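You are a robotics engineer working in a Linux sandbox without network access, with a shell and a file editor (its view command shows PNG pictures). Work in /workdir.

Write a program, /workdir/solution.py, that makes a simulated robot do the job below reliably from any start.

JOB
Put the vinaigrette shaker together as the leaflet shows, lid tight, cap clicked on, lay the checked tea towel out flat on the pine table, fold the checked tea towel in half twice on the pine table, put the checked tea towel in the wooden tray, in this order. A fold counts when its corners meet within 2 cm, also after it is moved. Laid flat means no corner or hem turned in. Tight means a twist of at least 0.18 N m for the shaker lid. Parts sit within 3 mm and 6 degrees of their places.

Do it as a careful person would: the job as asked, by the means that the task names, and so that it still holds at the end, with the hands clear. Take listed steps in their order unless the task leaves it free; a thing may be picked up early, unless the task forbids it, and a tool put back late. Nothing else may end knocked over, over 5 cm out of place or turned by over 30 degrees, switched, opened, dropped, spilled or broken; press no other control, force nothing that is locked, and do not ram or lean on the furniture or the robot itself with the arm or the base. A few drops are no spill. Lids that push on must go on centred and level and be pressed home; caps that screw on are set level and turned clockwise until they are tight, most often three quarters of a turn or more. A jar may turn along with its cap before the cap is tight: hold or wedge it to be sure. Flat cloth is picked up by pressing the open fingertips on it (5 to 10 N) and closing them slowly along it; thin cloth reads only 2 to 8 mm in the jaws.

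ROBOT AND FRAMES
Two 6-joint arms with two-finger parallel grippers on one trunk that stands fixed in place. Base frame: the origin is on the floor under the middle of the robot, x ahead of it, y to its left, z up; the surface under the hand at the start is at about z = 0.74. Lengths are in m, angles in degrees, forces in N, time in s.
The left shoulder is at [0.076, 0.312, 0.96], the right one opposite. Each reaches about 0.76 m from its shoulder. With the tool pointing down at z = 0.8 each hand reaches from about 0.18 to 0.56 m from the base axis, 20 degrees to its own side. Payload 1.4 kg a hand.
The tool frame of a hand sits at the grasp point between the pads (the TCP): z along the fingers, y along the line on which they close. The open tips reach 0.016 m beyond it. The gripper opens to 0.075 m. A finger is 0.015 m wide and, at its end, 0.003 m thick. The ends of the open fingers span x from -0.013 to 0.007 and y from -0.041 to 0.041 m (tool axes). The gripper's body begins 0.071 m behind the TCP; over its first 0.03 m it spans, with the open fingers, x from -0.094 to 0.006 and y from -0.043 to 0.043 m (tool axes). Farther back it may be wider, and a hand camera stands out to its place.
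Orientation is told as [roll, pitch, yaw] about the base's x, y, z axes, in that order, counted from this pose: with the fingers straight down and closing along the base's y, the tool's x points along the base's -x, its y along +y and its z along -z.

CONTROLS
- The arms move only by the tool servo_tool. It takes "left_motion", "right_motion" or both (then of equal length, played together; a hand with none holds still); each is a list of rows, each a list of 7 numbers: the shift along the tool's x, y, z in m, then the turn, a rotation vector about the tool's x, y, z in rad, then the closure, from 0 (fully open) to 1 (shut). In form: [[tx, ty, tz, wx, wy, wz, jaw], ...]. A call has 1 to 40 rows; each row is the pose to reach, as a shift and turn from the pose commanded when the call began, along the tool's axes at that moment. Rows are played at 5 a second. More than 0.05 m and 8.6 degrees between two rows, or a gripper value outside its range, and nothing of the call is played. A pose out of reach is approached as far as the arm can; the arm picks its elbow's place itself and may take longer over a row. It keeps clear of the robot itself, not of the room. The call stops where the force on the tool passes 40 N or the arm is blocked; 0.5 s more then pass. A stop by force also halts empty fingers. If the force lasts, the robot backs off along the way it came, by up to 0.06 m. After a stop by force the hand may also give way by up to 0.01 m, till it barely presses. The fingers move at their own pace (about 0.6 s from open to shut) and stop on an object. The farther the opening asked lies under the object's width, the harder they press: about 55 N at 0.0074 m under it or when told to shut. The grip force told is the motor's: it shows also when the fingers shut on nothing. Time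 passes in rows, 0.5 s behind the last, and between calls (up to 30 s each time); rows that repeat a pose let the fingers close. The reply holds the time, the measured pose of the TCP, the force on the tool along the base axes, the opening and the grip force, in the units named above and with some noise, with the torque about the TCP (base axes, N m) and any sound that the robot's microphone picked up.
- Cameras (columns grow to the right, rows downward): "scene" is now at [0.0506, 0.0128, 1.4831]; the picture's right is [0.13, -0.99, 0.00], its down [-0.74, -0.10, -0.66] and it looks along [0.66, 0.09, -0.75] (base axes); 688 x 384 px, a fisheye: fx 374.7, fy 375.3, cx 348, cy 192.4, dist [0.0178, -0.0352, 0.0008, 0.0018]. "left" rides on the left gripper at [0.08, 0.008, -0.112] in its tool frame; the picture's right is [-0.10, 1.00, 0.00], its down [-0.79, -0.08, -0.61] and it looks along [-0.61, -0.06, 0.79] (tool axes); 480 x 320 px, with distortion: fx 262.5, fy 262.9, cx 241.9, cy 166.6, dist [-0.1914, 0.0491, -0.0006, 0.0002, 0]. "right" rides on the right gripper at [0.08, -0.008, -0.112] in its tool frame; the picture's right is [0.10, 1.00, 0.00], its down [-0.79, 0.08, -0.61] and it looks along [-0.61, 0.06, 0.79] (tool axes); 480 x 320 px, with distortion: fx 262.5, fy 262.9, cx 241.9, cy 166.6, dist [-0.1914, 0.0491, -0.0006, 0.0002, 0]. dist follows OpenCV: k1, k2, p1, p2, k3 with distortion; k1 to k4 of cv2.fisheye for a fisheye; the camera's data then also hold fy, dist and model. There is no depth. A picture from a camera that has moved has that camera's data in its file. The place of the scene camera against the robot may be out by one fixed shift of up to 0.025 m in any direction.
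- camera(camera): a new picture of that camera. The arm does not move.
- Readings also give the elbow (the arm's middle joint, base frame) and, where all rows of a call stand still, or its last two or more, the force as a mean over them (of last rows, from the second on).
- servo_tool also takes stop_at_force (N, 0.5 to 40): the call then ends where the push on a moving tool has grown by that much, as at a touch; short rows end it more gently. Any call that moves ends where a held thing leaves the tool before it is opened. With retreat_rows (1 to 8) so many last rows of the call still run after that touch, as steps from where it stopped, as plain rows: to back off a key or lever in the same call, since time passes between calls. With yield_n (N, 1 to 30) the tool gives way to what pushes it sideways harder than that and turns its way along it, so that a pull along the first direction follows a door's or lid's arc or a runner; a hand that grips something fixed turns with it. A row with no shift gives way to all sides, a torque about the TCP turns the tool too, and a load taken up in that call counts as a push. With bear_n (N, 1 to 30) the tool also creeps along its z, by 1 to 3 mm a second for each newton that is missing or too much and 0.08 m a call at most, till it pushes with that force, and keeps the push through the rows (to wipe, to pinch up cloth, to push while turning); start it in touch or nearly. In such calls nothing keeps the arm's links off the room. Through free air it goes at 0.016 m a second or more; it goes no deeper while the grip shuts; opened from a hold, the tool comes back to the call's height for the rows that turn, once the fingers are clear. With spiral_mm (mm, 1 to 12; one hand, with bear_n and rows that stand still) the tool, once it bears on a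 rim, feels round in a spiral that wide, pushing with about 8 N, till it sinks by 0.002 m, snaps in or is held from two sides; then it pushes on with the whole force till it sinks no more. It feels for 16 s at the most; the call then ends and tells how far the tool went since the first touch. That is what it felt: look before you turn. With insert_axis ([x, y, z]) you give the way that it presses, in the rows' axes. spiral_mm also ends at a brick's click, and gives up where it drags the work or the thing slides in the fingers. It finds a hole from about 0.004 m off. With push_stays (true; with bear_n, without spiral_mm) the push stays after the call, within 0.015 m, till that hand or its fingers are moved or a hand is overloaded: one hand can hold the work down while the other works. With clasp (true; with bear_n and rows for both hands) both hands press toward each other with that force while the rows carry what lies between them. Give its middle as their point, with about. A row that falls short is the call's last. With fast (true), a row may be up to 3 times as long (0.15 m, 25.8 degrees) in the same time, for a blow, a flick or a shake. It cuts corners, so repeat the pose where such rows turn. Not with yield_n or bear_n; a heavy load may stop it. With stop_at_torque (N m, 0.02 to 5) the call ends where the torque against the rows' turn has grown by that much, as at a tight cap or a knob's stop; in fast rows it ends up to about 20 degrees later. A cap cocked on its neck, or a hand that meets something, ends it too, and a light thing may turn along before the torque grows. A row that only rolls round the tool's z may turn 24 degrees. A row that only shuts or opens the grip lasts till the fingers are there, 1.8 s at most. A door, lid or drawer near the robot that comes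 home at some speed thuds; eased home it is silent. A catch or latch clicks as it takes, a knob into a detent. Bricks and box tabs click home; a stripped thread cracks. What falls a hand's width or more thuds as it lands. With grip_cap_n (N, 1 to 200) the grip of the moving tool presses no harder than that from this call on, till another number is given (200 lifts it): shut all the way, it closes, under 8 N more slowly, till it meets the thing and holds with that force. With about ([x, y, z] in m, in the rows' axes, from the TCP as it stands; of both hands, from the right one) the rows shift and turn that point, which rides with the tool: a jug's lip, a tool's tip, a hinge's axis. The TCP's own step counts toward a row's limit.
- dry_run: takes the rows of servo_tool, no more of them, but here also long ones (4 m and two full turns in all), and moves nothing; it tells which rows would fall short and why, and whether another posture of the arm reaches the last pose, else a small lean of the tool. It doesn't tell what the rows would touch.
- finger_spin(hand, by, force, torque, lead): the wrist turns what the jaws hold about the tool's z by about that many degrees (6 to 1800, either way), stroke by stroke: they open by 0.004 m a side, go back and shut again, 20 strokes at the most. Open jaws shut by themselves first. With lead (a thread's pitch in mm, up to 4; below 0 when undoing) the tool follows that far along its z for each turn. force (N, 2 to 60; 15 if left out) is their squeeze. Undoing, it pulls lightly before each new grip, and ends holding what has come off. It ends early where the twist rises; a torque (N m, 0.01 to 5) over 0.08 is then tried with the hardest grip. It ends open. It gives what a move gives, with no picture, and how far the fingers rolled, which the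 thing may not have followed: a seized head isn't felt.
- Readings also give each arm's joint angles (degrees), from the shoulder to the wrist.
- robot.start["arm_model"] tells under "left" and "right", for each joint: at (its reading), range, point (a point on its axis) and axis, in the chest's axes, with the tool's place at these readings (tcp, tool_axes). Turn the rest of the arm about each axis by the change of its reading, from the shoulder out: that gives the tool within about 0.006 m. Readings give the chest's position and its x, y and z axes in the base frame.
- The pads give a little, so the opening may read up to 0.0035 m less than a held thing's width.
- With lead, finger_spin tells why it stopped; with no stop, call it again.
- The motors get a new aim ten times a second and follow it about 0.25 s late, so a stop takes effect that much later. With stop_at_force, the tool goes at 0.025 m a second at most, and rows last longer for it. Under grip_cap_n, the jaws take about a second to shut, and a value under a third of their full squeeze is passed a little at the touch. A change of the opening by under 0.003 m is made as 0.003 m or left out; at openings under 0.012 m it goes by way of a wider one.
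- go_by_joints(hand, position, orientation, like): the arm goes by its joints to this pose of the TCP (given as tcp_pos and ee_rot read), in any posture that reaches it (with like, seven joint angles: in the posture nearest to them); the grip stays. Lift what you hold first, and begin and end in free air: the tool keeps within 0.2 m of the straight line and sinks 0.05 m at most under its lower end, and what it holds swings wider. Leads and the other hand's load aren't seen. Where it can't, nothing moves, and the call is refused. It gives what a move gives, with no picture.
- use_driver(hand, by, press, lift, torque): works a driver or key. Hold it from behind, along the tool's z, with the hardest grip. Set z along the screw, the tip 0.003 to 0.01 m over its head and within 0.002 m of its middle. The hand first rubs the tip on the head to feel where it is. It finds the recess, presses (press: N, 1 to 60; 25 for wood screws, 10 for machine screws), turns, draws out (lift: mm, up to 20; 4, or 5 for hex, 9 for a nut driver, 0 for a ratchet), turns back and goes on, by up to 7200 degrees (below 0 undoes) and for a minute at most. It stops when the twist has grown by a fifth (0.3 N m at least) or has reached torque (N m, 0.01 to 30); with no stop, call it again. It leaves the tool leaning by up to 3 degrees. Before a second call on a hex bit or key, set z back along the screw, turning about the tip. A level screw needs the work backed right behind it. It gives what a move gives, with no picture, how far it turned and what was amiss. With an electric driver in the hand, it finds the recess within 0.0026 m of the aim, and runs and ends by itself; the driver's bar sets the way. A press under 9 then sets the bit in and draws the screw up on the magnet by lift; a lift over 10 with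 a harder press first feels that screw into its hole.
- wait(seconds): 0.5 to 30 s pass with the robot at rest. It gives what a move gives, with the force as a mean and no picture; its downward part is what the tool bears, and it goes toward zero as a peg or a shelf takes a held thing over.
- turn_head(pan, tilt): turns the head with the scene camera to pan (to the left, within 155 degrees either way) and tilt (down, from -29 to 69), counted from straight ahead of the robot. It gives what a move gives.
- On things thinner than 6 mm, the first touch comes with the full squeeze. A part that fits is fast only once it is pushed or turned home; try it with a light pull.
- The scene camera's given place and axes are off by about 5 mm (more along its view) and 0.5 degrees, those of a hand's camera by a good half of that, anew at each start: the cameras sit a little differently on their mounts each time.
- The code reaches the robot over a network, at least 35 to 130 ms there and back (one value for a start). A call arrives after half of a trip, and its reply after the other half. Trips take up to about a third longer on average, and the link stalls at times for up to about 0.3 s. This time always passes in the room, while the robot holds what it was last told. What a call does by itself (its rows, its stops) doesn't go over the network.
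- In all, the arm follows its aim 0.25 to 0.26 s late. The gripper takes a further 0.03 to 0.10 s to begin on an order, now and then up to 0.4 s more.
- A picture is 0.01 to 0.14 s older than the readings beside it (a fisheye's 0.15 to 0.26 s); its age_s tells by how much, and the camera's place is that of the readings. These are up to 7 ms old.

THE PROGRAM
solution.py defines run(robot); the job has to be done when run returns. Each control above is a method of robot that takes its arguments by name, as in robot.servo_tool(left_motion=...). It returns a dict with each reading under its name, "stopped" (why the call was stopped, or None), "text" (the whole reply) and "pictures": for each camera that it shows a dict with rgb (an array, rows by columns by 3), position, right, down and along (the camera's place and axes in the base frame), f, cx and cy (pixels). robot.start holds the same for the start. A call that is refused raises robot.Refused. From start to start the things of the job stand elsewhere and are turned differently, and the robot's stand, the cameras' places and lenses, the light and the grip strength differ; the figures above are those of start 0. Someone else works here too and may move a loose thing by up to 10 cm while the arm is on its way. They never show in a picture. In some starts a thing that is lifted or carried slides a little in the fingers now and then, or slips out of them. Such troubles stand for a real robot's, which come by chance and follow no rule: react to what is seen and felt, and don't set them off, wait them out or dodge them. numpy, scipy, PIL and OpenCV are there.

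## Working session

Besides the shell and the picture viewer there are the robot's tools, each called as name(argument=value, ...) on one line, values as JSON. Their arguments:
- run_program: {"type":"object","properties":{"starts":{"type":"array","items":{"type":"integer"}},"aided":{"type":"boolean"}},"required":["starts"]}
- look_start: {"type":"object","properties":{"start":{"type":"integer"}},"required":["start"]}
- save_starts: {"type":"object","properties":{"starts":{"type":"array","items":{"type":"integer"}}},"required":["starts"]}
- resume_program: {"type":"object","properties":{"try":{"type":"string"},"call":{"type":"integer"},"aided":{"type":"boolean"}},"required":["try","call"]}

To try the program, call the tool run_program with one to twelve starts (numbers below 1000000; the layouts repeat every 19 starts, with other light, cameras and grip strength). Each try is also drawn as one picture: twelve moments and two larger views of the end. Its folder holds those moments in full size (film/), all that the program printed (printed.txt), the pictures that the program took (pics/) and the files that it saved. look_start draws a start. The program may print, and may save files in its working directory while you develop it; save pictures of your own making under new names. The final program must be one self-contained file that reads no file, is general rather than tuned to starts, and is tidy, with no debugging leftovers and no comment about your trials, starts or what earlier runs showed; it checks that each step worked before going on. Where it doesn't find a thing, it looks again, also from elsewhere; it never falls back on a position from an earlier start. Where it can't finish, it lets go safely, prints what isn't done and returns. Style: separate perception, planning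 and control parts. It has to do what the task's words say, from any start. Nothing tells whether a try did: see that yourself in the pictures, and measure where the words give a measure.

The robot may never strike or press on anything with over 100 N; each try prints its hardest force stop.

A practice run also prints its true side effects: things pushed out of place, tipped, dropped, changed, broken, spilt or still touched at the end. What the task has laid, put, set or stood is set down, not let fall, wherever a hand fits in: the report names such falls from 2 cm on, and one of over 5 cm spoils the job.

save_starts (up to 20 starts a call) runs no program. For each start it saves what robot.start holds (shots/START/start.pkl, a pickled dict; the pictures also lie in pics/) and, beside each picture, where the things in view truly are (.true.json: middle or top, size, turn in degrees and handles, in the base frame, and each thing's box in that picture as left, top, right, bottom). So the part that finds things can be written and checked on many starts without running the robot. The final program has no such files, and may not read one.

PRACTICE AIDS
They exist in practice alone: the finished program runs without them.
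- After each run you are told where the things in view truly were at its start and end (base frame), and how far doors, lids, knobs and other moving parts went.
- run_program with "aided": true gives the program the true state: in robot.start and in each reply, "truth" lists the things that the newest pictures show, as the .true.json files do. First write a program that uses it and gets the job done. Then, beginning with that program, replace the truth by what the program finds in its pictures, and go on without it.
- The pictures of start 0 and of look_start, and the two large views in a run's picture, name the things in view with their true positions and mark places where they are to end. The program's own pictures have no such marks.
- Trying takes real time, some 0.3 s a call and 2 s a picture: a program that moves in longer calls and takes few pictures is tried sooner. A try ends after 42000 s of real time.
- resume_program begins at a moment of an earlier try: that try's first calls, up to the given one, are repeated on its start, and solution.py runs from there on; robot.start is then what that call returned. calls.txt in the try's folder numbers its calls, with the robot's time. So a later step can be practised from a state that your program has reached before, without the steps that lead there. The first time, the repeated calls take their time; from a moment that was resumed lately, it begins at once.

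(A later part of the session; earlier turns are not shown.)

```bash
cd /workdir/dev; cat src/60_towel.py x14.py
```

```text
INSET, PINCH_GAP = 0.018, 0.05


def fingertips(arm):
    return arm.pose.to_base(TIPS)


class ClothHandler:
    """Pinches, moves and lets go of cloth."""

    def __init__(self, rig, layout, parts):
        self.rig, self.layout = rig, layout
        self.room = Room(layout, parts, heap=False)
        self.grips = {}

    def survey(self):
        return Cloth(self.rig.look(), self.layout)

    def pose_at(self, arm, corner, facing, inset=INSET):
        pose = plan_pinch(arm, corner.tip + corner.inward * inset, astride(corner, facing), self.room, PINCH_GAP)
        if pose is None:
            raise Trouble(f"the {arm.name} hand cannot get at a corner of the towel")
        return pose

    def close_look(self, arm, corner, facing):
        """The cloth about a corner, seen from just over it."""
        pose = self.pose_at(arm, corner, facing)
        self.rig.travel(arm, overhead(arm, pose, pose.p[2] + 0.06), hold=3, gap=WIDEST, grip_cap_n=200)
        return Cloth(self.rig.look(arm), self.layout, patch(corner.tip))

    def find_corner(self, arm, corner, facing):
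        seen = self.close_look(arm, corner, facing).corner_near(corner, 0.045)
        trace("corner", arm.name, corner.tip, seen and ((seen.tip - corner.tip) * 1000, seen.angle, angle_between(seen.inward, corner.inward)), towel_truth(seen or corner))  #DBG
        if seen is None:
            raise Trouble("a corner of the towel is not where it was")
        return seen

    def pinch_corner(self, arm, corner, facing, inset=INSET):
        self.pinch(arm, self.pose_at(arm, corner, facing, inset), bearing(corner.inward))

    def pinch(self, arm, pose, inward, gap=PINCH_GAP, force=5):
        """Gathers the cloth between the fingertips. It runs on from there toward the bearing `inward`."""
        rig = self.rig
        if norm((pose.p - arm.target.p)[:2]) > 0.06:
            rig.travel(arm, overhead(arm, pose, pose.p[2] + 0.06), hold=0, gap=gap, grip_cap_n=200)
        rig.straight({arm: pose.raised(0.02)}, pace=0.015, gap=gap)
        rig.settle({arm: pose.raised(0.02)}, within=0.0025)
        rig.straight({arm: pose}, pace=0.006, free=False, hold=0)
        for push in (force, force + 3, force + 6):
            rig.follow({arm: [pose]}, push=-UP * push, least=2)
            trace("pressed", (arm.pose.p - pose.p) * 1000, arm.force, rotvec_of(arm.pose.R @ pose.R.T))  #DBG
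            if arm.force[2] > force:
                break
        for _ in range(2):
            with contextlib.suppress(Dropped):
                rig.grip([arm], 0, rows=8, hold=3)
                break
        rig.straight({arm: pose.raised(0.02)}, pace=0.01)
        trace("pinched", arm.opening, yaw_of(arm.pose), towel_held(arm))  #DBG
        self.grips[arm] = wrap(yaw_of(pose) - inward)
        self.check_grips()

    def check_grips(self):
        for arm in list(self.grips):
            if arm.opening < 0.0004:
                del self.grips[arm]
                raise Dropped(f"the {arm.name} hand has no hold on the towel")

    def carry(self, ways, pace=0.025, **options):
        """Takes the fingertips together along {arm: [(point, inward)]}, leaning as they must.

        `inward` is the bearing at which the cloth is to leave the fingers; None keeps it.
        """
        routes = {}
        counts = np.max([np.ceil(norm(np.diff([arm.target.to_base(TIPS)] + [point for point, _ in way], axis=0)) / 0.04)
                         for arm, way in ways.items()], axis=0).astype(int)
        for arm, way in ways.items():
            here, yaw, routes[arm] = arm.target.to_base(TIPS), yaw_of(arm.target), []
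            for (point, inward), count in zip(way, np.maximum(counts, 1)):
                out = arm.outward(point)
                turn = 0 if inward is None else wrap(inward + self.grips[arm] - out) - wrap(yaw - out)
                routes[arm] += [holding(arm, here + (point - here) * share, yaw + turn * share)
                                for share in np.arange(1, count + 1) / count]
                here, yaw = point, yaw + turn
        self.rig.follow(routes, pace=pace, **options)
        self.check_grips()

    def release(self, *arms, gap=0.04):
        for arm in arms:
            self.grips.pop(arm, None)
        self.rig.grip(arms, gap, rows=5, hold=3)
        self.rig.straight({arm: overhead(arm, arm.target, arm.target.p[2] + 0.05) for arm in arms}, pace=0.012, hold=0)

    def withdraw(self, *arms):
        arms = arms or self.rig.arms
        self.rig.straight({arm: overhead(arm, arm.target) for arm in arms}, hold=0)
        park(self.rig, *arms)

    def low(self, point):
        """The place just over whatever lies about a point."""
        heights = ndimage.maximum_filter(self.layout.heights * ~self.layout.leaflet, 19)
        return at_height(point, TABLE + 0.012 + self.layout.at(point[None], heights)[0])


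class TowelJob(ClothHandler):
    """Opens the towel out, folds it and puts it away."""

    def __init__(self, rig, layout, parts):
        super().__init__(rig, layout, parts)
        self.spread = plan_spread(layout)

    def abreast(self, stations, span, inward=90, **options):
        """Takes both hands, `span` apart, through (along, z) stations over the towel's place."""
        self.carry({arm: [(self.spread.at(along, arm.side * span / 2, z), self.spread.yaw - arm.side * inward)
                          for along, z in stations] for arm in self.rig.arms}, **options)

    def stretch(self, station, span, widest, inward=90):
        """Moves the hands apart till the cloth holds them back. Returns its length between them."""
        self.abreast([station], span, inward)
        while span < widest:
            span += 0.014
            self.abreast([station], span, inward, free=False)
            apart = norm(fingertips(self.rig.left) - fingertips(self.rig.right))
            asked = norm(self.rig.left.target.to_base(TIPS) - self.rig.right.target.to_base(TIPS))
            trace("stretch", asked, apart, self.rig.right.force[1] - self.rig.left.force[1])  #DBG
            if asked - apart > 0.008:
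                break
        trace("stretched", apart, towel_truth(self.rig.look() and None))  #DBG
        return apart

    def take_ends(self):
        """Hangs the towel from one hand and trails its lowest corner over the table for the other."""
        left, right = self.rig.arms
        far, aside = heading(0), heading(90)
        self.pinch_corner(right, replace(self.survey().tip_toward(far), inward=-far), True, inset=0.025)
        start, y = right.target.p, min(self.spread.centre[1] + 0.17, 0.07)
        self.carry({right: [(vec(start[0] - 0.04, start[1], 0.9), None), (vec(0.42, y - 0.04, 1.1), 200),
                            (vec(0.4, y, 1.38), 210)]}, hold=6)
        self.carry({right: [(vec(0.4, y - 0.1, 1.31), 180), (vec(0.4, y - 0.3, 1.17), 140),
                            (vec(0.4, y - 0.52, 1.0), 110)]})
        tip = self.survey().tip_toward(aside)
        tip = self.close_look(left, tip, False).tip_toward(aside, tip.tip, 0.05) or tip
        trace("trailed", tip, towel_truth(tip))  #DBG
        self.pinch_corner(left, tip, False, inset=0.022)

    def lay_doubled(self, shortest):
        """Lays the towel, held at the ends of a diagonal, so that the other two corners point at the robot.

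        Returns the view of it, and those corners by the hand that each is nearer to.
        """
        self.carry({arm: [(at_height(arm.target.p, max(arm.target.p[2], 0.9)), None)] for arm in self.rig.arms}, hold=0)
        self.abreast([(-0.04, 1.09)], shortest - 0.04, hold=0)
        span = self.stretch((-0.1, 1.09), shortest, 0.63) - 0.012
        self.abreast([(-0.14, 1.05), (-0.02, 0.95), (0.14, 0.82)], span)
        cloth = self.survey()
        flaps = {arm: cloth.corner_near(Corner(self.spread.at(-0.1, arm.side * 0.085), heading(self.spread.yaw)), 0.1)
                 for arm in self.rig.arms}
        trace("flaps", [c and (c.tip, round(c.angle), len(cloth.weave_at(c, 0.005).points), towel_truth(c)) for c in flaps.values()], towel_truth())  #DBG
        if None in flaps.values() or flaps[self.rig.left] is flaps[self.rig.right]:
            raise Trouble("the towel's corners do not show")
        top = max(flaps, key=lambda arm: len(cloth.weave_at(flaps[arm], 0.005).points))
        return flaps, top

    def put_down(self, *arms):
        self.carry({arm: [(self.low(arm.target.to_base(TIPS)), None)] for arm in arms}, pace=0.015)
        self.release(*arms)

    def take_flaps(self, flaps, top):
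        """Lets go of the doubled towel and takes it by its two flaps, the upper one first."""
        self.put_down(*self.rig.arms)
        self.withdraw(self.rig.other(top))
        self.pinch_corner(top, self.find_corner(top, flaps[top], False), False)
        self.carry({top: [(top.target.p + vec(0.04, 0.14 * top.side, 0.05), -30 * top.side)]})
        under = self.rig.other(top)
        self.pinch_corner(under, self.find_corner(under, flaps[under], False), False)

    def take_hem(self, flaps, top):
        """Changes one hand over to the upper flap, so that a long hem runs between the hands."""
        self.put_down(top)
        self.pinch_corner(top, self.find_corner(top, flaps[top], False), False)
        self.carry({top: [(top.target.p + vec(0.03, 0, 0.12), None)]}, hold=0)

    def lay_from_hem(self):
        """Hangs the towel by the hem that is held and draws it out over the table, toward the robot."""
        span = self.stretch((0.07, 1.13), 0.41, 0.53, 45) - 0.004
        self.spread = plan_spread(self.layout, (0.72 * span, span + 0.01))
        far, near, drop = room_beyond(self.layout, self.spread), 0.012 - self.spread.size[0] / 2, self.spread.size[0]
        way = laying(drop)
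        self.abreast([(far, way[0][1])], span, 45, hold=5)
        self.abreast([(max(far - ahead, near), z) for ahead, z in way[1:]] + [(near, TABLE + 0.012)], span, 45)
        self.release(*self.rig.arms)
        self.withdraw()
def shaker_first(robot):
    rig=Rig(robot); layout,views=calibrate(rig); job=ShakerJob(rig,layout,views)
    checkpoint('cal',rig,(layout,job.parts))
    for k,(name,step) in enumerate(job.steps()):
        for tries in range(3):
            try: step(); break
            except Trouble as t:
                trace('TROUBLE',name,t,level=0); job.free_hands()
        else: break
    park(rig); rig.look(); trace(truths()); checkpoint('done',rig,(layout,job.parts))
    return rig,layout,job.parts
def gaps():
    c=np.array(TRUTH['checked tea towel']['own_corners']); return 'sides',(norm(c-np.roll(c,-1,0))*1000).round(0),'diag',(norm(c[:2]-c[2:])*1000).round(0)
def box(job):
    cloth=job.survey(); (cx,cy),(w,h),a=cv2.minAreaRect(cloth.contour.astype(np.float32))
    if w<h: w,h,a=h,w,a+90
    return Slab(vec(cx,cy),wrap(a-90,180)+90,(w,h))
def across(job,arm,point,yaw,inward,gap):
    for s in (0,0.006,0.012,0.018,0.024,0.03):
        pose=plan_pinch(arm,point+heading(inward)*s,[(0,yaw),(0,yaw+180)],job.room,gap)
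        if pose: break
    trace('across',s); job.pinch(arm,pose,inward,gap)
def fold1(job):
    rig=job.rig; S=job.spread; cloth=job.survey(); trace('laid',towel_truth(),*gaps(),level=0); near={}; far={}
    for arm in rig.arms:
        for d,u in ((near,-1),(far,1)):
            g=Corner(S.at(u*S.size[0]/2,arm.side*S.size[1]/2),heading(S.yaw-arm.side*(90+45*u)))
            c=cloth.corner_near(g,0.07) or cloth.tip_toward(-g.inward); c.inward=g.inward
            d[arm]=c
    for arm in rig.arms:
        for d,facing in ((near,False),(far,True)):
            try: d[arm]=replace(job.find_corner(arm,d[arm],facing),inward=d[arm].inward)
            except Trouble as t: trace(t)
        job.pinch_corner(arm,far[arm],True)
    checkpoint('far',rig,(job.layout,job.parts,S,near,far,list(job.grips.values())))
    job.carry({arm:[(p,None) for p in arch(at_height(far[arm].tip+INSET*far[arm].inward,TABLE+0.015),at_height(near[arm].tip+INSET*near[arm].inward,TABLE+0.015))] for arm in rig.arms},pace=0.02)
    rig.look(); trace(towel_truth(),[fingertips(a)-near[a].tip for a in rig.arms])
    job.release(*rig.arms); job.withdraw()
def fold2(job,variant):
    R=job.rig.right; B=box(job); trace('fold1',towel_truth(),*gaps(),B,level=0); checkpoint('fold1',job.rig,(job.layout,job.parts,job.spread)); l=B.size[0]/2
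    if variant==0:
        across(job,R,B.at(-l+0.008,0),B.yaw-90,B.yaw,0.05)
        job.carry({R:[(p,None) for p in arch(B.at(-l+0.012,0,TABLE+0.02),B.at(l-0.012,0,TABLE+0.02))]},pace=0.02)
    else:
        across(job,R,B.at(0,0),B.yaw-90,B.yaw,0.06); way=laying(l)
        job.carry({R:[(B.at(0,0,way[0][1]+0.02),None),(B.at(0.17,0,way[0][1]+0.02),None)]},pace=0.018,hold=5); job.rig.look(); trace('hang',towel_truth())
        job.carry({R:[(B.at(0.17-d*1.2,0,z),None) for d,z in way[1:]]+[(B.at(-0.16,0,TABLE+0.012),None)]},pace=0.02)
    job.rig.look(); trace(towel_truth()); job.release(R); job.withdraw(R)
def stow(job,variant,end):
    """end: +1 the left end, -1 the right one"""
    R=job.rig.right; B=box(job); trace('fold2',towel_truth(),*gaps(),B,level=0); checkpoint('fold2',job.rig,(job.layout,job.parts,job.spread)); l=B.size[0]; T=job.layout.tray
    across(job,R,B.at(end*(l/2-0.01),0),B.yaw-90,B.yaw+90+90*end,0.055); way=laying(l)
    d=1 if variant==0 else -1; stop=d*(l/2-0.012); start=-d*(0.135 if variant==0 else 0.2); top=way[0][1]+0.04; inward=T.yaw+90+90*d
    job.carry({R:[(B.at(end*l*0.1,0,TABLE+l*0.8),None),(B.at(-end*l*0.2,0,top),None),(T.at(start,0,top),inward)]},pace=0.018,hold=5); job.rig.look(); trace('hang',towel_truth())
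    s=abs(stop-start)/l/1.04
    job.carry({R:[(T.at(start+d*a*s,0,z+0.008),None) for a,z in way[1:]]+[(T.at(stop,0,TABLE+0.018),None)]},pace=0.018)
    job.rig.look(); trace(towel_truth()); job.release(R,gap=0.035); job.withdraw(R); job.survey(); trace('stowed',towel_truth(),*gaps(),level=0)
def body(robot):
    rig,layout,parts=shaker_first(robot); job=TowelJob(rig,layout,parts.values()); job.parts=parts; L,R=rig.arms
    for tries in range(3):
        try:
            job.take_ends(); job.take_flaps(*job.lay_doubled(0.46)); job.take_hem(*job.lay_doubled(0.52)); job.lay_from_hem(); break
        except Trouble as t:
            trace('TROUBLE',t,level=0)
            if job.grips: job.put_down(*job.grips)
            job.withdraw()
    checkpoint('laid',rig,(layout,parts,job.spread))
    k=int(np.asarray(robot.start['pictures']['scene']['rgb']).sum())%4; trace('variant',k,level=0)
    fold1(job); fold2(job,min(k,1))
    stow(job,*[(1,-1),(1,-1),(0,-1),(0,1)][k])
```

```bash
cd /workdir/dev; cat src/30_planning.py src/40_control.py src/50_job.py
```

```text
# ======================================================================================
# Planning
# ======================================================================================

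WIDEST = 0.075
OVERHEAD = 0.935
PLATFORM_FRONT, PLATFORM_TOP = 0.137, 0.89


def box_points(x, y, z):
    """Points all over the faces of a box, given its three ranges."""
    points = np.stack(np.meshgrid(*(np.linspace(*span, int((span[1] - span[0]) / 0.012) + 2) for span in (x, y, z))), -1)
    inner = np.zeros(points.shape[:3], bool)
    inner[1:-1, 1:-1, 1:-1] = True
    return points[~inner]


BODY_POINTS = np.vstack([box_points((-0.095, 0.012), (-0.08, 0.08), (-0.16, -0.066)),
                         box_points((0.02, 0.095), (-0.022, 0.022), (-0.14, -0.097))])


def gripper_points(gap):
    """Points on the gripper, in the tool frame. Each finger is a wedge that widens backward."""
    fingers = []
    for z in np.arange(0.016, -0.066, -0.008):
        back = np.interp(z, (-0.065, -0.022, 0, 0.016), (-0.09, -0.04, -0.02, -0.009))
        for x in np.linspace(back, 0.006, int(-back / 0.009) + 2):
            fingers += [(x, side * (gap / 2 + out), z) for side in (-1, 1) for out in (0, 0.003 + 0.28 * (0.016 - z))]
    return np.vstack([fingers, BODY_POINTS])


class Room:
    """What a gripper has to keep clear of."""

    def __init__(self, layout, parts, heap=True):
        heights = layout.heights * (layout.heights > BOARD_HEIGHT)
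        if heap:
            depth = WORKTOP.cell * ndimage.distance_transform_edt(layout.heap)
            heights = np.maximum(heights, np.minimum(2 * depth, 0.075))
        self.layout = layout
        points = np.vstack([WORKTOP.points(TABLE + heights)[heights > 0]] + [part.surface() for part in parts])
        self.tree, self.plan = cKDTree(points), cKDTree(points[:, :2])

    def distance(self, points):
        """How far the nearest of the points is from anything but the table, up to 3 cm."""
        platform = np.maximum(points[:, 0] - PLATFORM_FRONT, points[:, 2] - PLATFORM_TOP)
        return min(self.tree.query(points, distance_upper_bound=0.03)[0].min(), platform.min(), 0.03)

    def clearance(self, pose, gap):
        """The same for a gripper. Its fingertips may come near the table, the rest of it not."""
        local = gripper_points(gap)
        points = pose.to_base(local)
        over = points[:, 2] - TABLE - BOARD_HEIGHT * (self.layout.board.distance(points) < 0)
        return min(self.distance(points), (over + 0.008 * (local[:, 2] > -0.01)).min())

    def elbow_room(self, places):
        """The level distance of places from the nearest thing."""
        return self.plan.query(np.asarray(places)[..., :2])[0]


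def leant_into_reach(arm, pose, margin=5, about=None):
    """The pose, leant about its TCP or another point no more than it takes for the arm to reach it; or None."""
    side = np.cross(heading(arm.outward(pose.p)), UP)
    for lean in sorted(range(-39, 121, 3), key=abs):
        leant = pose.turned(rotation(side * lean), pose.p if about is None else about)
        if arm.margin(leant) > margin:
            return leant
    return None


def reaching(arm, point, yaw=None, lean=0.0):
    """A pose at a point, as near to this yaw and outward lean as the arm can do."""
    out = arm.outward(point)
    yaw = out if yaw is None else out + np.clip(wrap(yaw - out), -100, 100)
    pose = leant_into_reach(arm, Pose(vec(point), tool_axes(yaw, lean, out)))
    if pose is None:
        raise Trouble(f"the {arm.name} arm does not reach {np.round(point, 2)}")
    return pose


def overhead(arm, pose, height=OVERHEAD):
    """The pose, raised to a height at which the hand passes over everything."""
    raised = Pose(at_height(pose.p, max(pose.p[2], height)), pose.R)
    return leant_into_reach(arm, raised) or reaching(arm, raised.p)


def parking(arm):
    return Pose(vec(0.2, 0.5 * arm.side, 1.0), tool_axes(40 * arm.side, 10))


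def board_viewpoints(arm, board):
    """Poses, high over the parts, from which a hand's camera sees the board in varied ways."""
    x, y = board.centre
    if arm.side > 0:
        places = [(0.24, y + 0.02, 0.94, 0), (x - 0.02, y + 0.09, 0.94, -80), (0.44, y - 0.02, 0.95, -110),
                  (x - 0.02, y - 0.09, 0.94, 75), (0.26, y - 0.17, 0.97, 40), (0.40, y - 0.2, 0.96, 70)]
    else:
        places = [(0.23, y - 0.17, 0.96, 25), (0.26, y - 0.24, 0.94, 65), (0.36, y - 0.20, 0.95, 95),
                  (0.42, y - 0.27, 0.93, 125), (0.34, y - 0.36, 0.98, 90)]
    return [reaching(arm, vec(point), yaw) for *point, yaw in places]


def tray_viewpoints(arm, tray):
    x, y = tray.centre
    places = [(x + 0.02, y - 0.02, 0.95, 40), (x + 0.09, y, 0.96, -10), (x, y - 0.03, 0.95, -95)]
    return [reaching(arm, vec(point), yaw) for *point, yaw in places]


def search_viewpoints(arm, board, wide):
    """Poses from which the camera covers where the parts may be; `wide` gives other ones."""
    y = board.centre[1]
    if wide:
        places = [(0.3, y + 0.16, 1.0, 30), (0.48, y + 0.1, 0.97, -60), (0.5, y - 0.1, 0.97, 0),
                  (0.42, y - 0.27, 0.97, -30), (0.27, y - 0.25, 0.97, -100), (0.27, y - 0.05, 0.97, 60)]
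    else:
        places = [(0.3, y + 0.05, 0.97, -60), (0.47, y, 0.96, -20), (0.45, y - 0.17, 0.96, -40), (0.3, y - 0.17, 0.97, 30)]
    return [reaching(arm, vec(point), yaw) for *point, yaw in places]


def close_viewpoints(arm, part, room):
    """Two poses from which the camera sees a part from close by and from different sides."""
    point = vec(np.clip(part.middle[0], 0.26, 0.5), part.middle[1], max(part.surface()[:, 2].max() + 0.07, 0.86))
    poses = []
    for turn in (-45, 45):
        choices = [reaching(arm, point + UP * rise, arm.outward(point) + turn) for rise in (0, 0.04, 0.08)]
        poses.append(next((pose for pose in choices if room.clearance(pose, WIDEST) > 0.025), choices[-1]))
    return poses


@dataclass
class Grasp:
    """How a kind of part is taken: the TCP's height over its foot, and the squeeze."""
    height: float
    force: float


GRASPS = {BOTTLE: Grasp(0.105, 35), STRAINER: Grasp(0.0245, 20), LID: Grasp(0.02, 45), CAP: Grasp(0.02, 40),
          SHAKER: Grasp(LID_SEAT + 0.02, 45)}


def gap_for(kind):
    return min(2 * kind.radius + 0.022, WIDEST)


def awkwardness(arm, pose, room, gap, rise=0.04):
    """The cost of a pose that is come at from above; infinite where it can't be used."""
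    poses = (pose, pose.raised(rise))
    margin = min(arm.margin(each) for each in poses)
    clearance = min(room.clearance(each, gap) for each in poses) if margin > 3 else 0
    if clearance < 0.005:
        return math.inf
    roll = arm.joints_for(pose)[5]
    return 3 * max(1 - margin / 15, 0) + 4 * max(1 - clearance / 0.02, 0) + abs(roll) / 120


def best(options):
    """The choice of the cheapest (cost, choice), or None if none can be used."""
    cost, choice = min(options, key=lambda option: option[0], default=(math.inf, None))
    return choice if cost < math.inf else None


def spun(pose, angle):
    return Pose(pose.p, pose.R @ rotation(UP * angle))


def plan_grasp(arm, part, room):
    """The tool's pose for taking a part that stands or leans, or None."""
    options, gap = [], gap_for(part.kind)
    for lean, spin in itertools.product((0, -10, 10, -20, 20, 30), range(0, 360, 15)):
        tips = Pose(UP * (GRASPS[part.kind].height - 0.01), tool_axes(0, lean))
        pose = spun(part.pose, spin).then(tips.backed(0.01))
        options.append((awkwardness(arm, pose, room, gap) + abs(lean) / 8 + 8 * abs(pose.R[2, 1]), pose))
    return best(options)


def plan_placing(arm, grip, goal, room, roll=None):
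    """The tool's pose that puts a part, held at `grip` in the tool frame, in the place of `goal`.

    The part is round, so the tool may be anywhere about its axis: by choice at this wrist roll.
    """
    options = []
    for spin in range(0, 360, 5):
        pose = spun(goal.pose, spin).then(grip.inverse())
        cost = awkwardness(arm, pose, room, gap_for(goal.kind))
        if roll is not None and cost < math.inf:
            cost += abs(arm.joints_for(pose)[5] - roll) / 8
        options.append((cost, pose))
    return best(options)


def free_places(arm, room, radius, clear):
    """Level places, in easy reach, for a foot of this radius, with their costs: `clear` off all else is best."""
    layout = room.layout
    points = Grid((0.27, 0.52), (-0.15, 0.55), 0.01).points(TABLE).reshape(-1, 3)
    edge, space = layout.board.distance(points), room.elbow_room(points)
    points[edge < 0, 2] += BOARD_HEIGHT
    reach = norm((points - arm.chain.base)[:, :2])
    usable = (abs(edge) > radius + 0.012) & (space > radius + 0.025) & (reach < 0.42) & (reach > 0.26)
    usable &= layout.at(points, grown(layout.bare, -22)) > 0
    costs = 40 * np.maximum(clear - space, 0) + 8 * abs(reach - 0.34)
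    return points[usable], costs[usable]


def plan_site(arm, room, bottle):
    """Where to stand the bottle for the work: on the pine by choice, where its rim shows best."""
    points, costs = free_places(arm, room, BOTTLE.radius, 0.11)
    left_of_board = points[:, 1] > room.layout.board.centre[1]
    costs = costs + 0.7 * (points[:, 2] > TABLE) + 0.7 * left_of_board + 2 * norm((points - bottle.middle)[:, :2])
    return best(zip(costs, points))


def plan_stand(arm, room):
    """Where the shaker is to end: beyond the board from where the towel will lie."""
    points, costs = free_places(arm, room, BOTTLE.radius, 0.11)
    return best(zip(costs + 20 * abs(room.layout.board.centre[1] + 0.13 - points[:, 1]), points))


def standing(kind, foot):
    return Part(kind, Pose(vec(foot), np.eye(3)))


def lying_grasps(bottle, pitches, height):
    """Tool poses across a lying bottle; at a positive pitch the fingers point toward its foot."""
    for pitch, side in itertools.product(pitches, (0, 180)):
        way = bearing(-bottle.axis)
        yield pitch, Pose(bottle.at(height), tool_axes(way + side, pitch, way))


def plan_raising(arm, bottle, site, room):
    """A grasp on the lying bottle with which it can be stood on the site, or None."""
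    options = []
    for pitch, pose in lying_grasps(bottle, range(30, 61, 10), 0.07):
        cost = awkwardness(arm, pose, room, WIDEST)
        if cost < math.inf and plan_placing(arm, pose.inverse().then(bottle.pose), standing(BOTTLE, site), room):
            options.append((cost + abs(pitch - 50) / 20, pose))
    return best(options)


def plan_relaying(arm, bottle, site, room):
    """A grasp on the lying bottle, and the tool's pose that lays it where it can be raised."""
    grasps = sorted(((awkwardness(arm, pose, room, WIDEST) + abs(pitch) / 25, pose)
                     for pitch, pose in lying_grasps(bottle, range(-40, 41, 10), 0.06)), key=lambda option: option[0])
    points, costs = free_places(arm, room, 0.045, 0.1)
    for (cost, grasp), point in itertools.product(grasps[:3], points[np.argsort(costs)][:60:6]):
        for turn in (90, -90, 120, -120, 150, -150, 180) if cost < math.inf else ():
            turned = rotation(UP * (arm.outward(point) + turn - bearing(bottle.axis)))
            shift = point + UP * BOTTLE.radius - bottle.middle
            pose, laid = (each.turned(turned, bottle.middle).shifted(shift) for each in (grasp, bottle.pose))
            laid = Part(BOTTLE, laid)
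            level = len({room.layout.board.distance(laid.at(height)) < 0.005 for height in (0, 0.06, 0.12)}) == 1
            if (level and room.distance(laid.surface()) > 0.015 and awkwardness(arm, pose, room, WIDEST) < 4
                    and plan_raising(arm, laid, site, room)):
                return grasp, pose
    return None


STROKE, THREAD_PITCH = 105, 0.004
MEETING = vec(0.36, 0.22, 0.99)


def screwing_grasp(arm, point):
    """The pose at a point from which the wrist has its whole stroke to turn clockwise."""
    return reaching(arm, point, arm.outward(point) + STROKE)


def screwing(arm, centre, angle):
    """The poses that turn what the tool holds clockwise about an upright, as far as the arm can."""
    poses = []
    for turned in np.linspace(0, angle, math.ceil(abs(angle) / 5) + 1)[1:]:
        pose = arm.target.turned(rotation(-UP * turned), centre).raised(-THREAD_PITCH * max(turned, 0) / 360)
        if arm.margin(pose) < 3:
            break
        poses.append(pose)
    return poses


def bottle_hold(arm, shaker):
    """The level pose in which this arm holds the bottle that hangs from its lid."""
    point = shaker.at(0.025)
    return Pose(point, tool_axes(arm.outward(point), 90))


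# ======================================================================================
# Control
# ======================================================================================

class Arm:
    """One arm: its calibration, its last reading, and the aim that its servo holds."""

    def __init__(self, name, start):
        self.name = name
        self.side = 1 if name == "left" else -1
        self.chain = Chain(self.side)
        self.errors = np.zeros(9)
        self.read(start)
        self.rated_mount = self.chain.forward(self.q).inverse().then(camera_pose(start["pictures"][name]))
        self.mount = self.rated_mount
        self.aim, self.goal = self.q.copy(), self.q.copy()
        self.course = np.zeros(6)
        self.trim = np.zeros((2, 6))
        self.unsure = np.ones(6, bool)
        self.gap = self.opening
        self.load = np.zeros(3)

    def read(self, reply):
        axes = Rotation.from_euler("xyz", reply[self.name + "_ee_rot"], degrees=True).as_matrix()
        self.q = self.chain.inverse(Pose(vec(reply[self.name + "_tcp_pos"]), axes @ FINGERS_DOWN))
        self.force = vec(reply.get(self.name + "_mean force", reply[self.name + "_force"]))
        self.torque = vec(reply[self.name + "_torque"])
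        self.opening = reply[self.name + "_opening"]

    @property
    def pose(self):
        return self.chain.true_pose(self.q, self.errors)

    @property
    def target(self):
        """The pose that the arm was last sent to."""
        return self.chain.true_pose(self.goal, self.errors)

    def joints_for(self, pose):
        return self.chain.reading_for(pose, self.errors)

    def margin(self, pose):
        return self.chain.margin(self.joints_for(pose))

    def outward(self, point):
        """The bearing of a point from this arm's base."""
        return bearing(point - self.chain.base)

    def lead(self, q, course):
        """What the aim has to be ahead by for joints that move the way of `course`."""
        trim = np.where(course > 0, self.trim[0], self.trim[1])
        return course * self.chain.play(q) + abs(course) * trim

    def learn(self, run_in):
        """After a move through free air, takes in how far the joints really trailed."""
        moved = (run_in * self.course > 0.5) & (abs(self.course) > 0.99)
        miss = np.where(moved, self.aim - self.q - self.lead(self.q, self.course), 0)
        astray = self.unsure | (abs(miss) > 1)
        self.aim = self.aim - np.where(astray, miss, 0)
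        for row, way in enumerate((self.course > 0, self.course < 0)):
            self.trim[row] = np.clip(self.trim[row] + np.where(way & ~astray, 0.7 * miss, 0), -1, 1)
        self.unsure &= ~moved

    def lose_aim(self):
        """The robot has set a new aim by itself: it is guessed from the force on the tool."""
        self.aim = self.q + self.chain.deflection(self.q, -self.force * (norm(self.force) > 4))
        self.goal = self.q.copy()
        self.course, self.load = np.zeros(6), np.zeros(3)
        self.unsure[:] = True


@dataclass
class Step:
    """One row for one arm: joint angles, the opening, and the force that the tool pushes with."""
    q: np.ndarray
    gap: float
    push: np.ndarray


class Rig:
    """Moves the arms to true poses and takes pictures with true camera poses."""

    ROW_SHIFT, ROW_TURN = 0.048, 8.3

    def __init__(self, robot):
        self.robot = robot
        self.left, self.right = self.arms = Arm("left", robot.start), Arm("right", robot.start)
        self.scene_error = np.zeros(6)
        self.sounds = []
        RIG[0] = self  #DBG

    def other(self, arm):
        return self.left if arm is self.right else self.right

    def call(self, name, **arguments):
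        reply = getattr(self.robot, name)(**arguments)
        for arm in self.arms:
            arm.read(reply)
        self.sounds += [line for line in reply["text"].splitlines() if line.startswith("heard")]
        return reply

    def look(self, arm=None):
        """A picture by this arm's camera, or by the scene camera."""
        name = arm.name if arm else "scene"
        picture = self.robot.camera(camera=name)["pictures"][name]
        if arm is None:
            return View(picture, corrected(camera_pose(picture), self.scene_error))
        arm.q = arm.chain.inverse(camera_pose(picture).then(arm.rated_mount.inverse()))
        return View(picture, arm.pose.then(arm.mount), arm.q, arm.pose)

    def play(self, tracks, hold=2, free=True, **options):
        """Plays tracks of equal length, {arm: [Step]}. Tells whether a stop asked for in `options` came."""
        rows = {arm: self._rows(arm, steps + steps[-1:] * hold) for arm, steps in tracks.items()}
        rows = self._refined(rows)
        count = len(next(iter(rows.values()))) - 1
        for first in range(0, count, 40):
            batch = {arm: track[first:first + 41] for arm, track in rows.items()}
            motions = {arm.name + "_motion": self._relative(arm, track) for arm, track in batch.items()}
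            for arm, track in batch.items():
                arm.aim, arm.course, step = track[-1]
                arm.goal, arm.gap, arm.load = step.q, step.gap, step.push
            if self._servo(list(batch), motions, options):
                return True
            for arm, track in batch.items():
                if "bear_n" in options:
                    arm.lose_aim()
                elif free and hold and first + 40 >= count and not arm.load.any() and norm(arm.force) < 4:
                    arm.learn(arm.goal - track[max(len(track) - hold - 5, 0)][2].q)
        return False

    def _servo(self, arms, motions, options):
        reply = self.call("servo_tool", **motions, **options)
        stopped = reply["stopped"] or ("out of reach" if "out of reach" in reply["text"] else None)
        if not stopped:
            return False
        for arm in arms:
            arm.lose_aim()
        if "left the tool" in stopped:
            raise Dropped(stopped)
        if not {"stop_at_force", "stop_at_torque"} & set(options) or "reach" in stopped:
            raise Trouble(f"the arm was stopped: {stopped}")
        return True

    @staticmethod
    def _rows(arm, steps):
        """The aims that make the soft, sticky joints pass through the steps."""
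        rows, course, last = [(arm.aim, arm.course, Step(arm.goal, arm.gap, arm.load))], arm.course, arm.goal
        for step in steps:
            course = np.clip(course + (step.q - last) / 0.06, -1, 1)
            last = step.q
            aim = step.q + arm.lead(step.q, course) + arm.chain.deflection(step.q, step.push)
            rows.append((np.clip(aim, Chain.LOW + 0.5, Chain.HIGH - 0.5), course, step))
        return rows

    def _refined(self, rows):
        """Splits rows that are longer than the servo takes."""
        parts = 1
        for arm, track in rows.items():
            poses = [arm.chain.forward(row[0]) for row in track]
            sizes = [max(norm(b.p - a.p) / self.ROW_SHIFT, norm(rotvec_of(a.R.T @ b.R)) / self.ROW_TURN)
                     for a, b in zip(poses, poses[1:])]
            parts = np.maximum(parts, np.ceil(sizes)).astype(int)
        return {arm: track[:1] + [(a[0] + (b[0] - a[0]) * k / n, b[1], b[2])
                                  for a, b, n in zip(track, track[1:], parts) for k in range(1, n + 1)]
                for arm, track in rows.items()}

    def _relative(self, arm, track):
        origin = arm.chain.forward(track[0][0]).inverse()
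        rows = []
        for aim, _, step in track[1:]:
            pose = origin.then(arm.chain.forward(aim))
            closure = min(max(1 - step.gap / WIDEST, 0), 1)
            rows.append(vec(pose.p, np.radians(rotvec_of(pose.R)), closure).tolist())
        return rows

    def follow(self, routes, pace=0.03, gap=None, push=None, least=1, **options):
        """Takes the arms together along {arm: [Pose]}, by their joints from pose to pose."""
        knots = {}
        for arm, poses in routes.items():
            joints = [arm.joints_for(pose) for pose in poses]
            if min(arm.chain.margin(q) for q in joints) < 0:
                raise Trouble(f"a pose is out of the {arm.name} arm's reach")
            knots[arm] = np.array([arm.goal] + joints)
        lengths = np.max([[self._length(arm, a, b, pace) for a, b in zip(q, q[1:])]
                          for arm, q in knots.items()], axis=0)
        marks = np.r_[0, np.cumsum(lengths + 1e-6)]
        count = max(least, math.ceil(marks[-1]) + (marks[-1] > 2))
        shares = np.arange(1, count + 1) / count
        places = marks[-1] * (shares - 0.06 * np.sin(2 * np.pi * shares))
        tracks = {}
        for arm, q in knots.items():
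            joints = np.array([np.interp(places, marks, column) for column in q.T]).T
            end_gap = arm.gap if gap is None else gap
            end_push = np.zeros(3) if push is None else push
            tracks[arm] = [Step(row, arm.gap + (end_gap - arm.gap) * share, arm.load + (end_push - arm.load) * share)
                           for row, share in zip(joints, shares)]
        return self.play(tracks, **options)

    @staticmethod
    def _length(arm, a, b, pace):
        """The number of rows that the way between two postures takes."""
        poses = [arm.chain.forward(a + (b - a) * share) for share in (0, 0.5, 1)]
        return sum(max(norm(v.p - u.p) / pace, norm(rotvec_of(u.R.T @ v.R)) / 5.8) for u, v in zip(poses, poses[1:]))

    def straight(self, goals, **options):
        """Takes the tools together in straight lines to {arm: Pose}."""
        count = max(math.ceil(max(norm(pose.p - arm.target.p) / 0.02, norm(rotvec_of(arm.target.R.T @ pose.R)) / 8))
                    for arm, pose in goals.items()) or 1
        return self.follow({arm: [arm.target.toward(pose, k / count) for k in range(1, count + 1)]
                            for arm, pose in goals.items()}, **options)

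    def settle(self, goals, within=0.001, tries=6, way=-UP):
        """Works off what friction has left between the tools and {arm: Pose}, across `way`.

        Tiny moves stick and slip, so the joints back off and ease in again, from the side that
        suits a further move along `way`.
        """
        for attempt in range(tries + 1):
            tracks = {}
            for arm, pose in goals.items():
                wanted, error = arm.joints_for(pose), pose.p - arm.pose.p
                if norm(error - 0.7 * way * (error @ way)) > within * (1 + attempt / 8) or abs(wanted - arm.q).max() > 1:
                    run_in = wanted - arm.joints_for(pose.shifted(-0.008 * way))
                    run_in = np.where(run_in < -0.1, -1, 1) * np.clip(abs(run_in), 0.8, 2)
                    tracks[arm] = [Step(wanted - run_in * share, arm.gap, np.zeros(3))
                                   for share in (1.0, 1.1, 1.1, 1.1, 1.03, 0.55, 0.22, 0.07, 0)]
            trace("settle", [round(1000 * norm((pose.p - arm.pose.p)[:2]), 1) for arm, pose in goals.items()], level=2)  #DBG
            if not tracks or attempt == tries:
                break
            self.play(tracks)

    def grip(self, arms, gap, rows=1, hold=2, **options):
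        """Sets the opening while the arms keep their aims."""
        motions = {}
        for arm in arms:
            gaps = np.linspace(arm.gap, gap, rows + 1)[1:].tolist() + [gap] * hold
            motions[arm.name + "_motion"] = [[0.0] * 6 + [min(max(1 - g / WIDEST, 0), 1)] for g in gaps]
            arm.gap = gap
        self._servo(arms, motions, options)

    def relax(self, *arms):
        """Stops pushing, where the tools are."""
        self.follow({arm: [arm.pose] for arm in arms}, least=3, free=False)

    def travel(self, arm, pose, height=OVERHEAD, **options):
        """Goes up, over everything at this height, and down to a pose; short ways stay as low as their ends."""
        if norm((pose.p - arm.target.p)[:2]) < 0.02:
            height = max(pose.p[2], arm.target.p[2])
        if arm.target.p[2] < height - 0.02:
            top = overhead(arm, arm.target, height)
            self.straight({arm: top}, hold=0)
        self.follow({arm: [overhead(arm, pose, height), pose]}, **options)


# ======================================================================================
# The job
# ======================================================================================

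def park(rig, *arms):
    rig.follow({arm: [parking(arm)] for arm in arms or rig.arms}, pace=0.04, gap=WIDEST)


def calibrate(rig):
    """Calibrates arms and cameras. Returns the table's layout and the views of the board."""
    park(rig)
    rig.call("turn_head", pan=0, tilt=58)
    overview = rig.look()
    board, tray = find_board(overview), find_tray(overview)
    if board is None or tray is None:
        raise Trouble("the board or the tray is not to be seen")
    fit = Calibration(rig.arms, board, tray)
    fit.add(None, overview, fit.BOARD, fit.TRAY)
    tours = {rig.right: [(pose, fit.TRAY) for pose in tray_viewpoints(rig.right, tray)], rig.left: []}
    for arm, tour in tours.items():
        for pose, slab in tour + [(pose, fit.BOARD) for pose in board_viewpoints(arm, board)]:
            rig.follow({arm: [pose]}, hold=3)
            fit.add(arm, rig.look(arm), slab)
        park(rig, arm)
    fit.solve((40, 25, 12, 6), [fit.BOARD])
    fit.solve((16, 10, 6, 3, 3), [fit.BOARD, fit.TRAY])
    trace("calibrated", fit.x.round(1), [fit.support(arm) for arm in (None, *rig.arms)])  #DBG
    keep("fit", rig.arms, board, tray)  #DBG
    rig.scene_error = fit.scene_error(fit.x)
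    for arm in rig.arms:
        arm.errors, arm.mount = fit.errors(arm, fit.x), fit.mount(arm, fit.x)
    for shot in fit.shots:
        shot.view.pose = fit.camera(shot.arm, shot.view, fit.x)
    layout = Layout(overview, fit.slab(fit.BOARD, fit.x), fit.slab(fit.TRAY, fit.x))
    return layout, [shot.view for shot in fit.shots if fit.BOARD in shot.cues]
```

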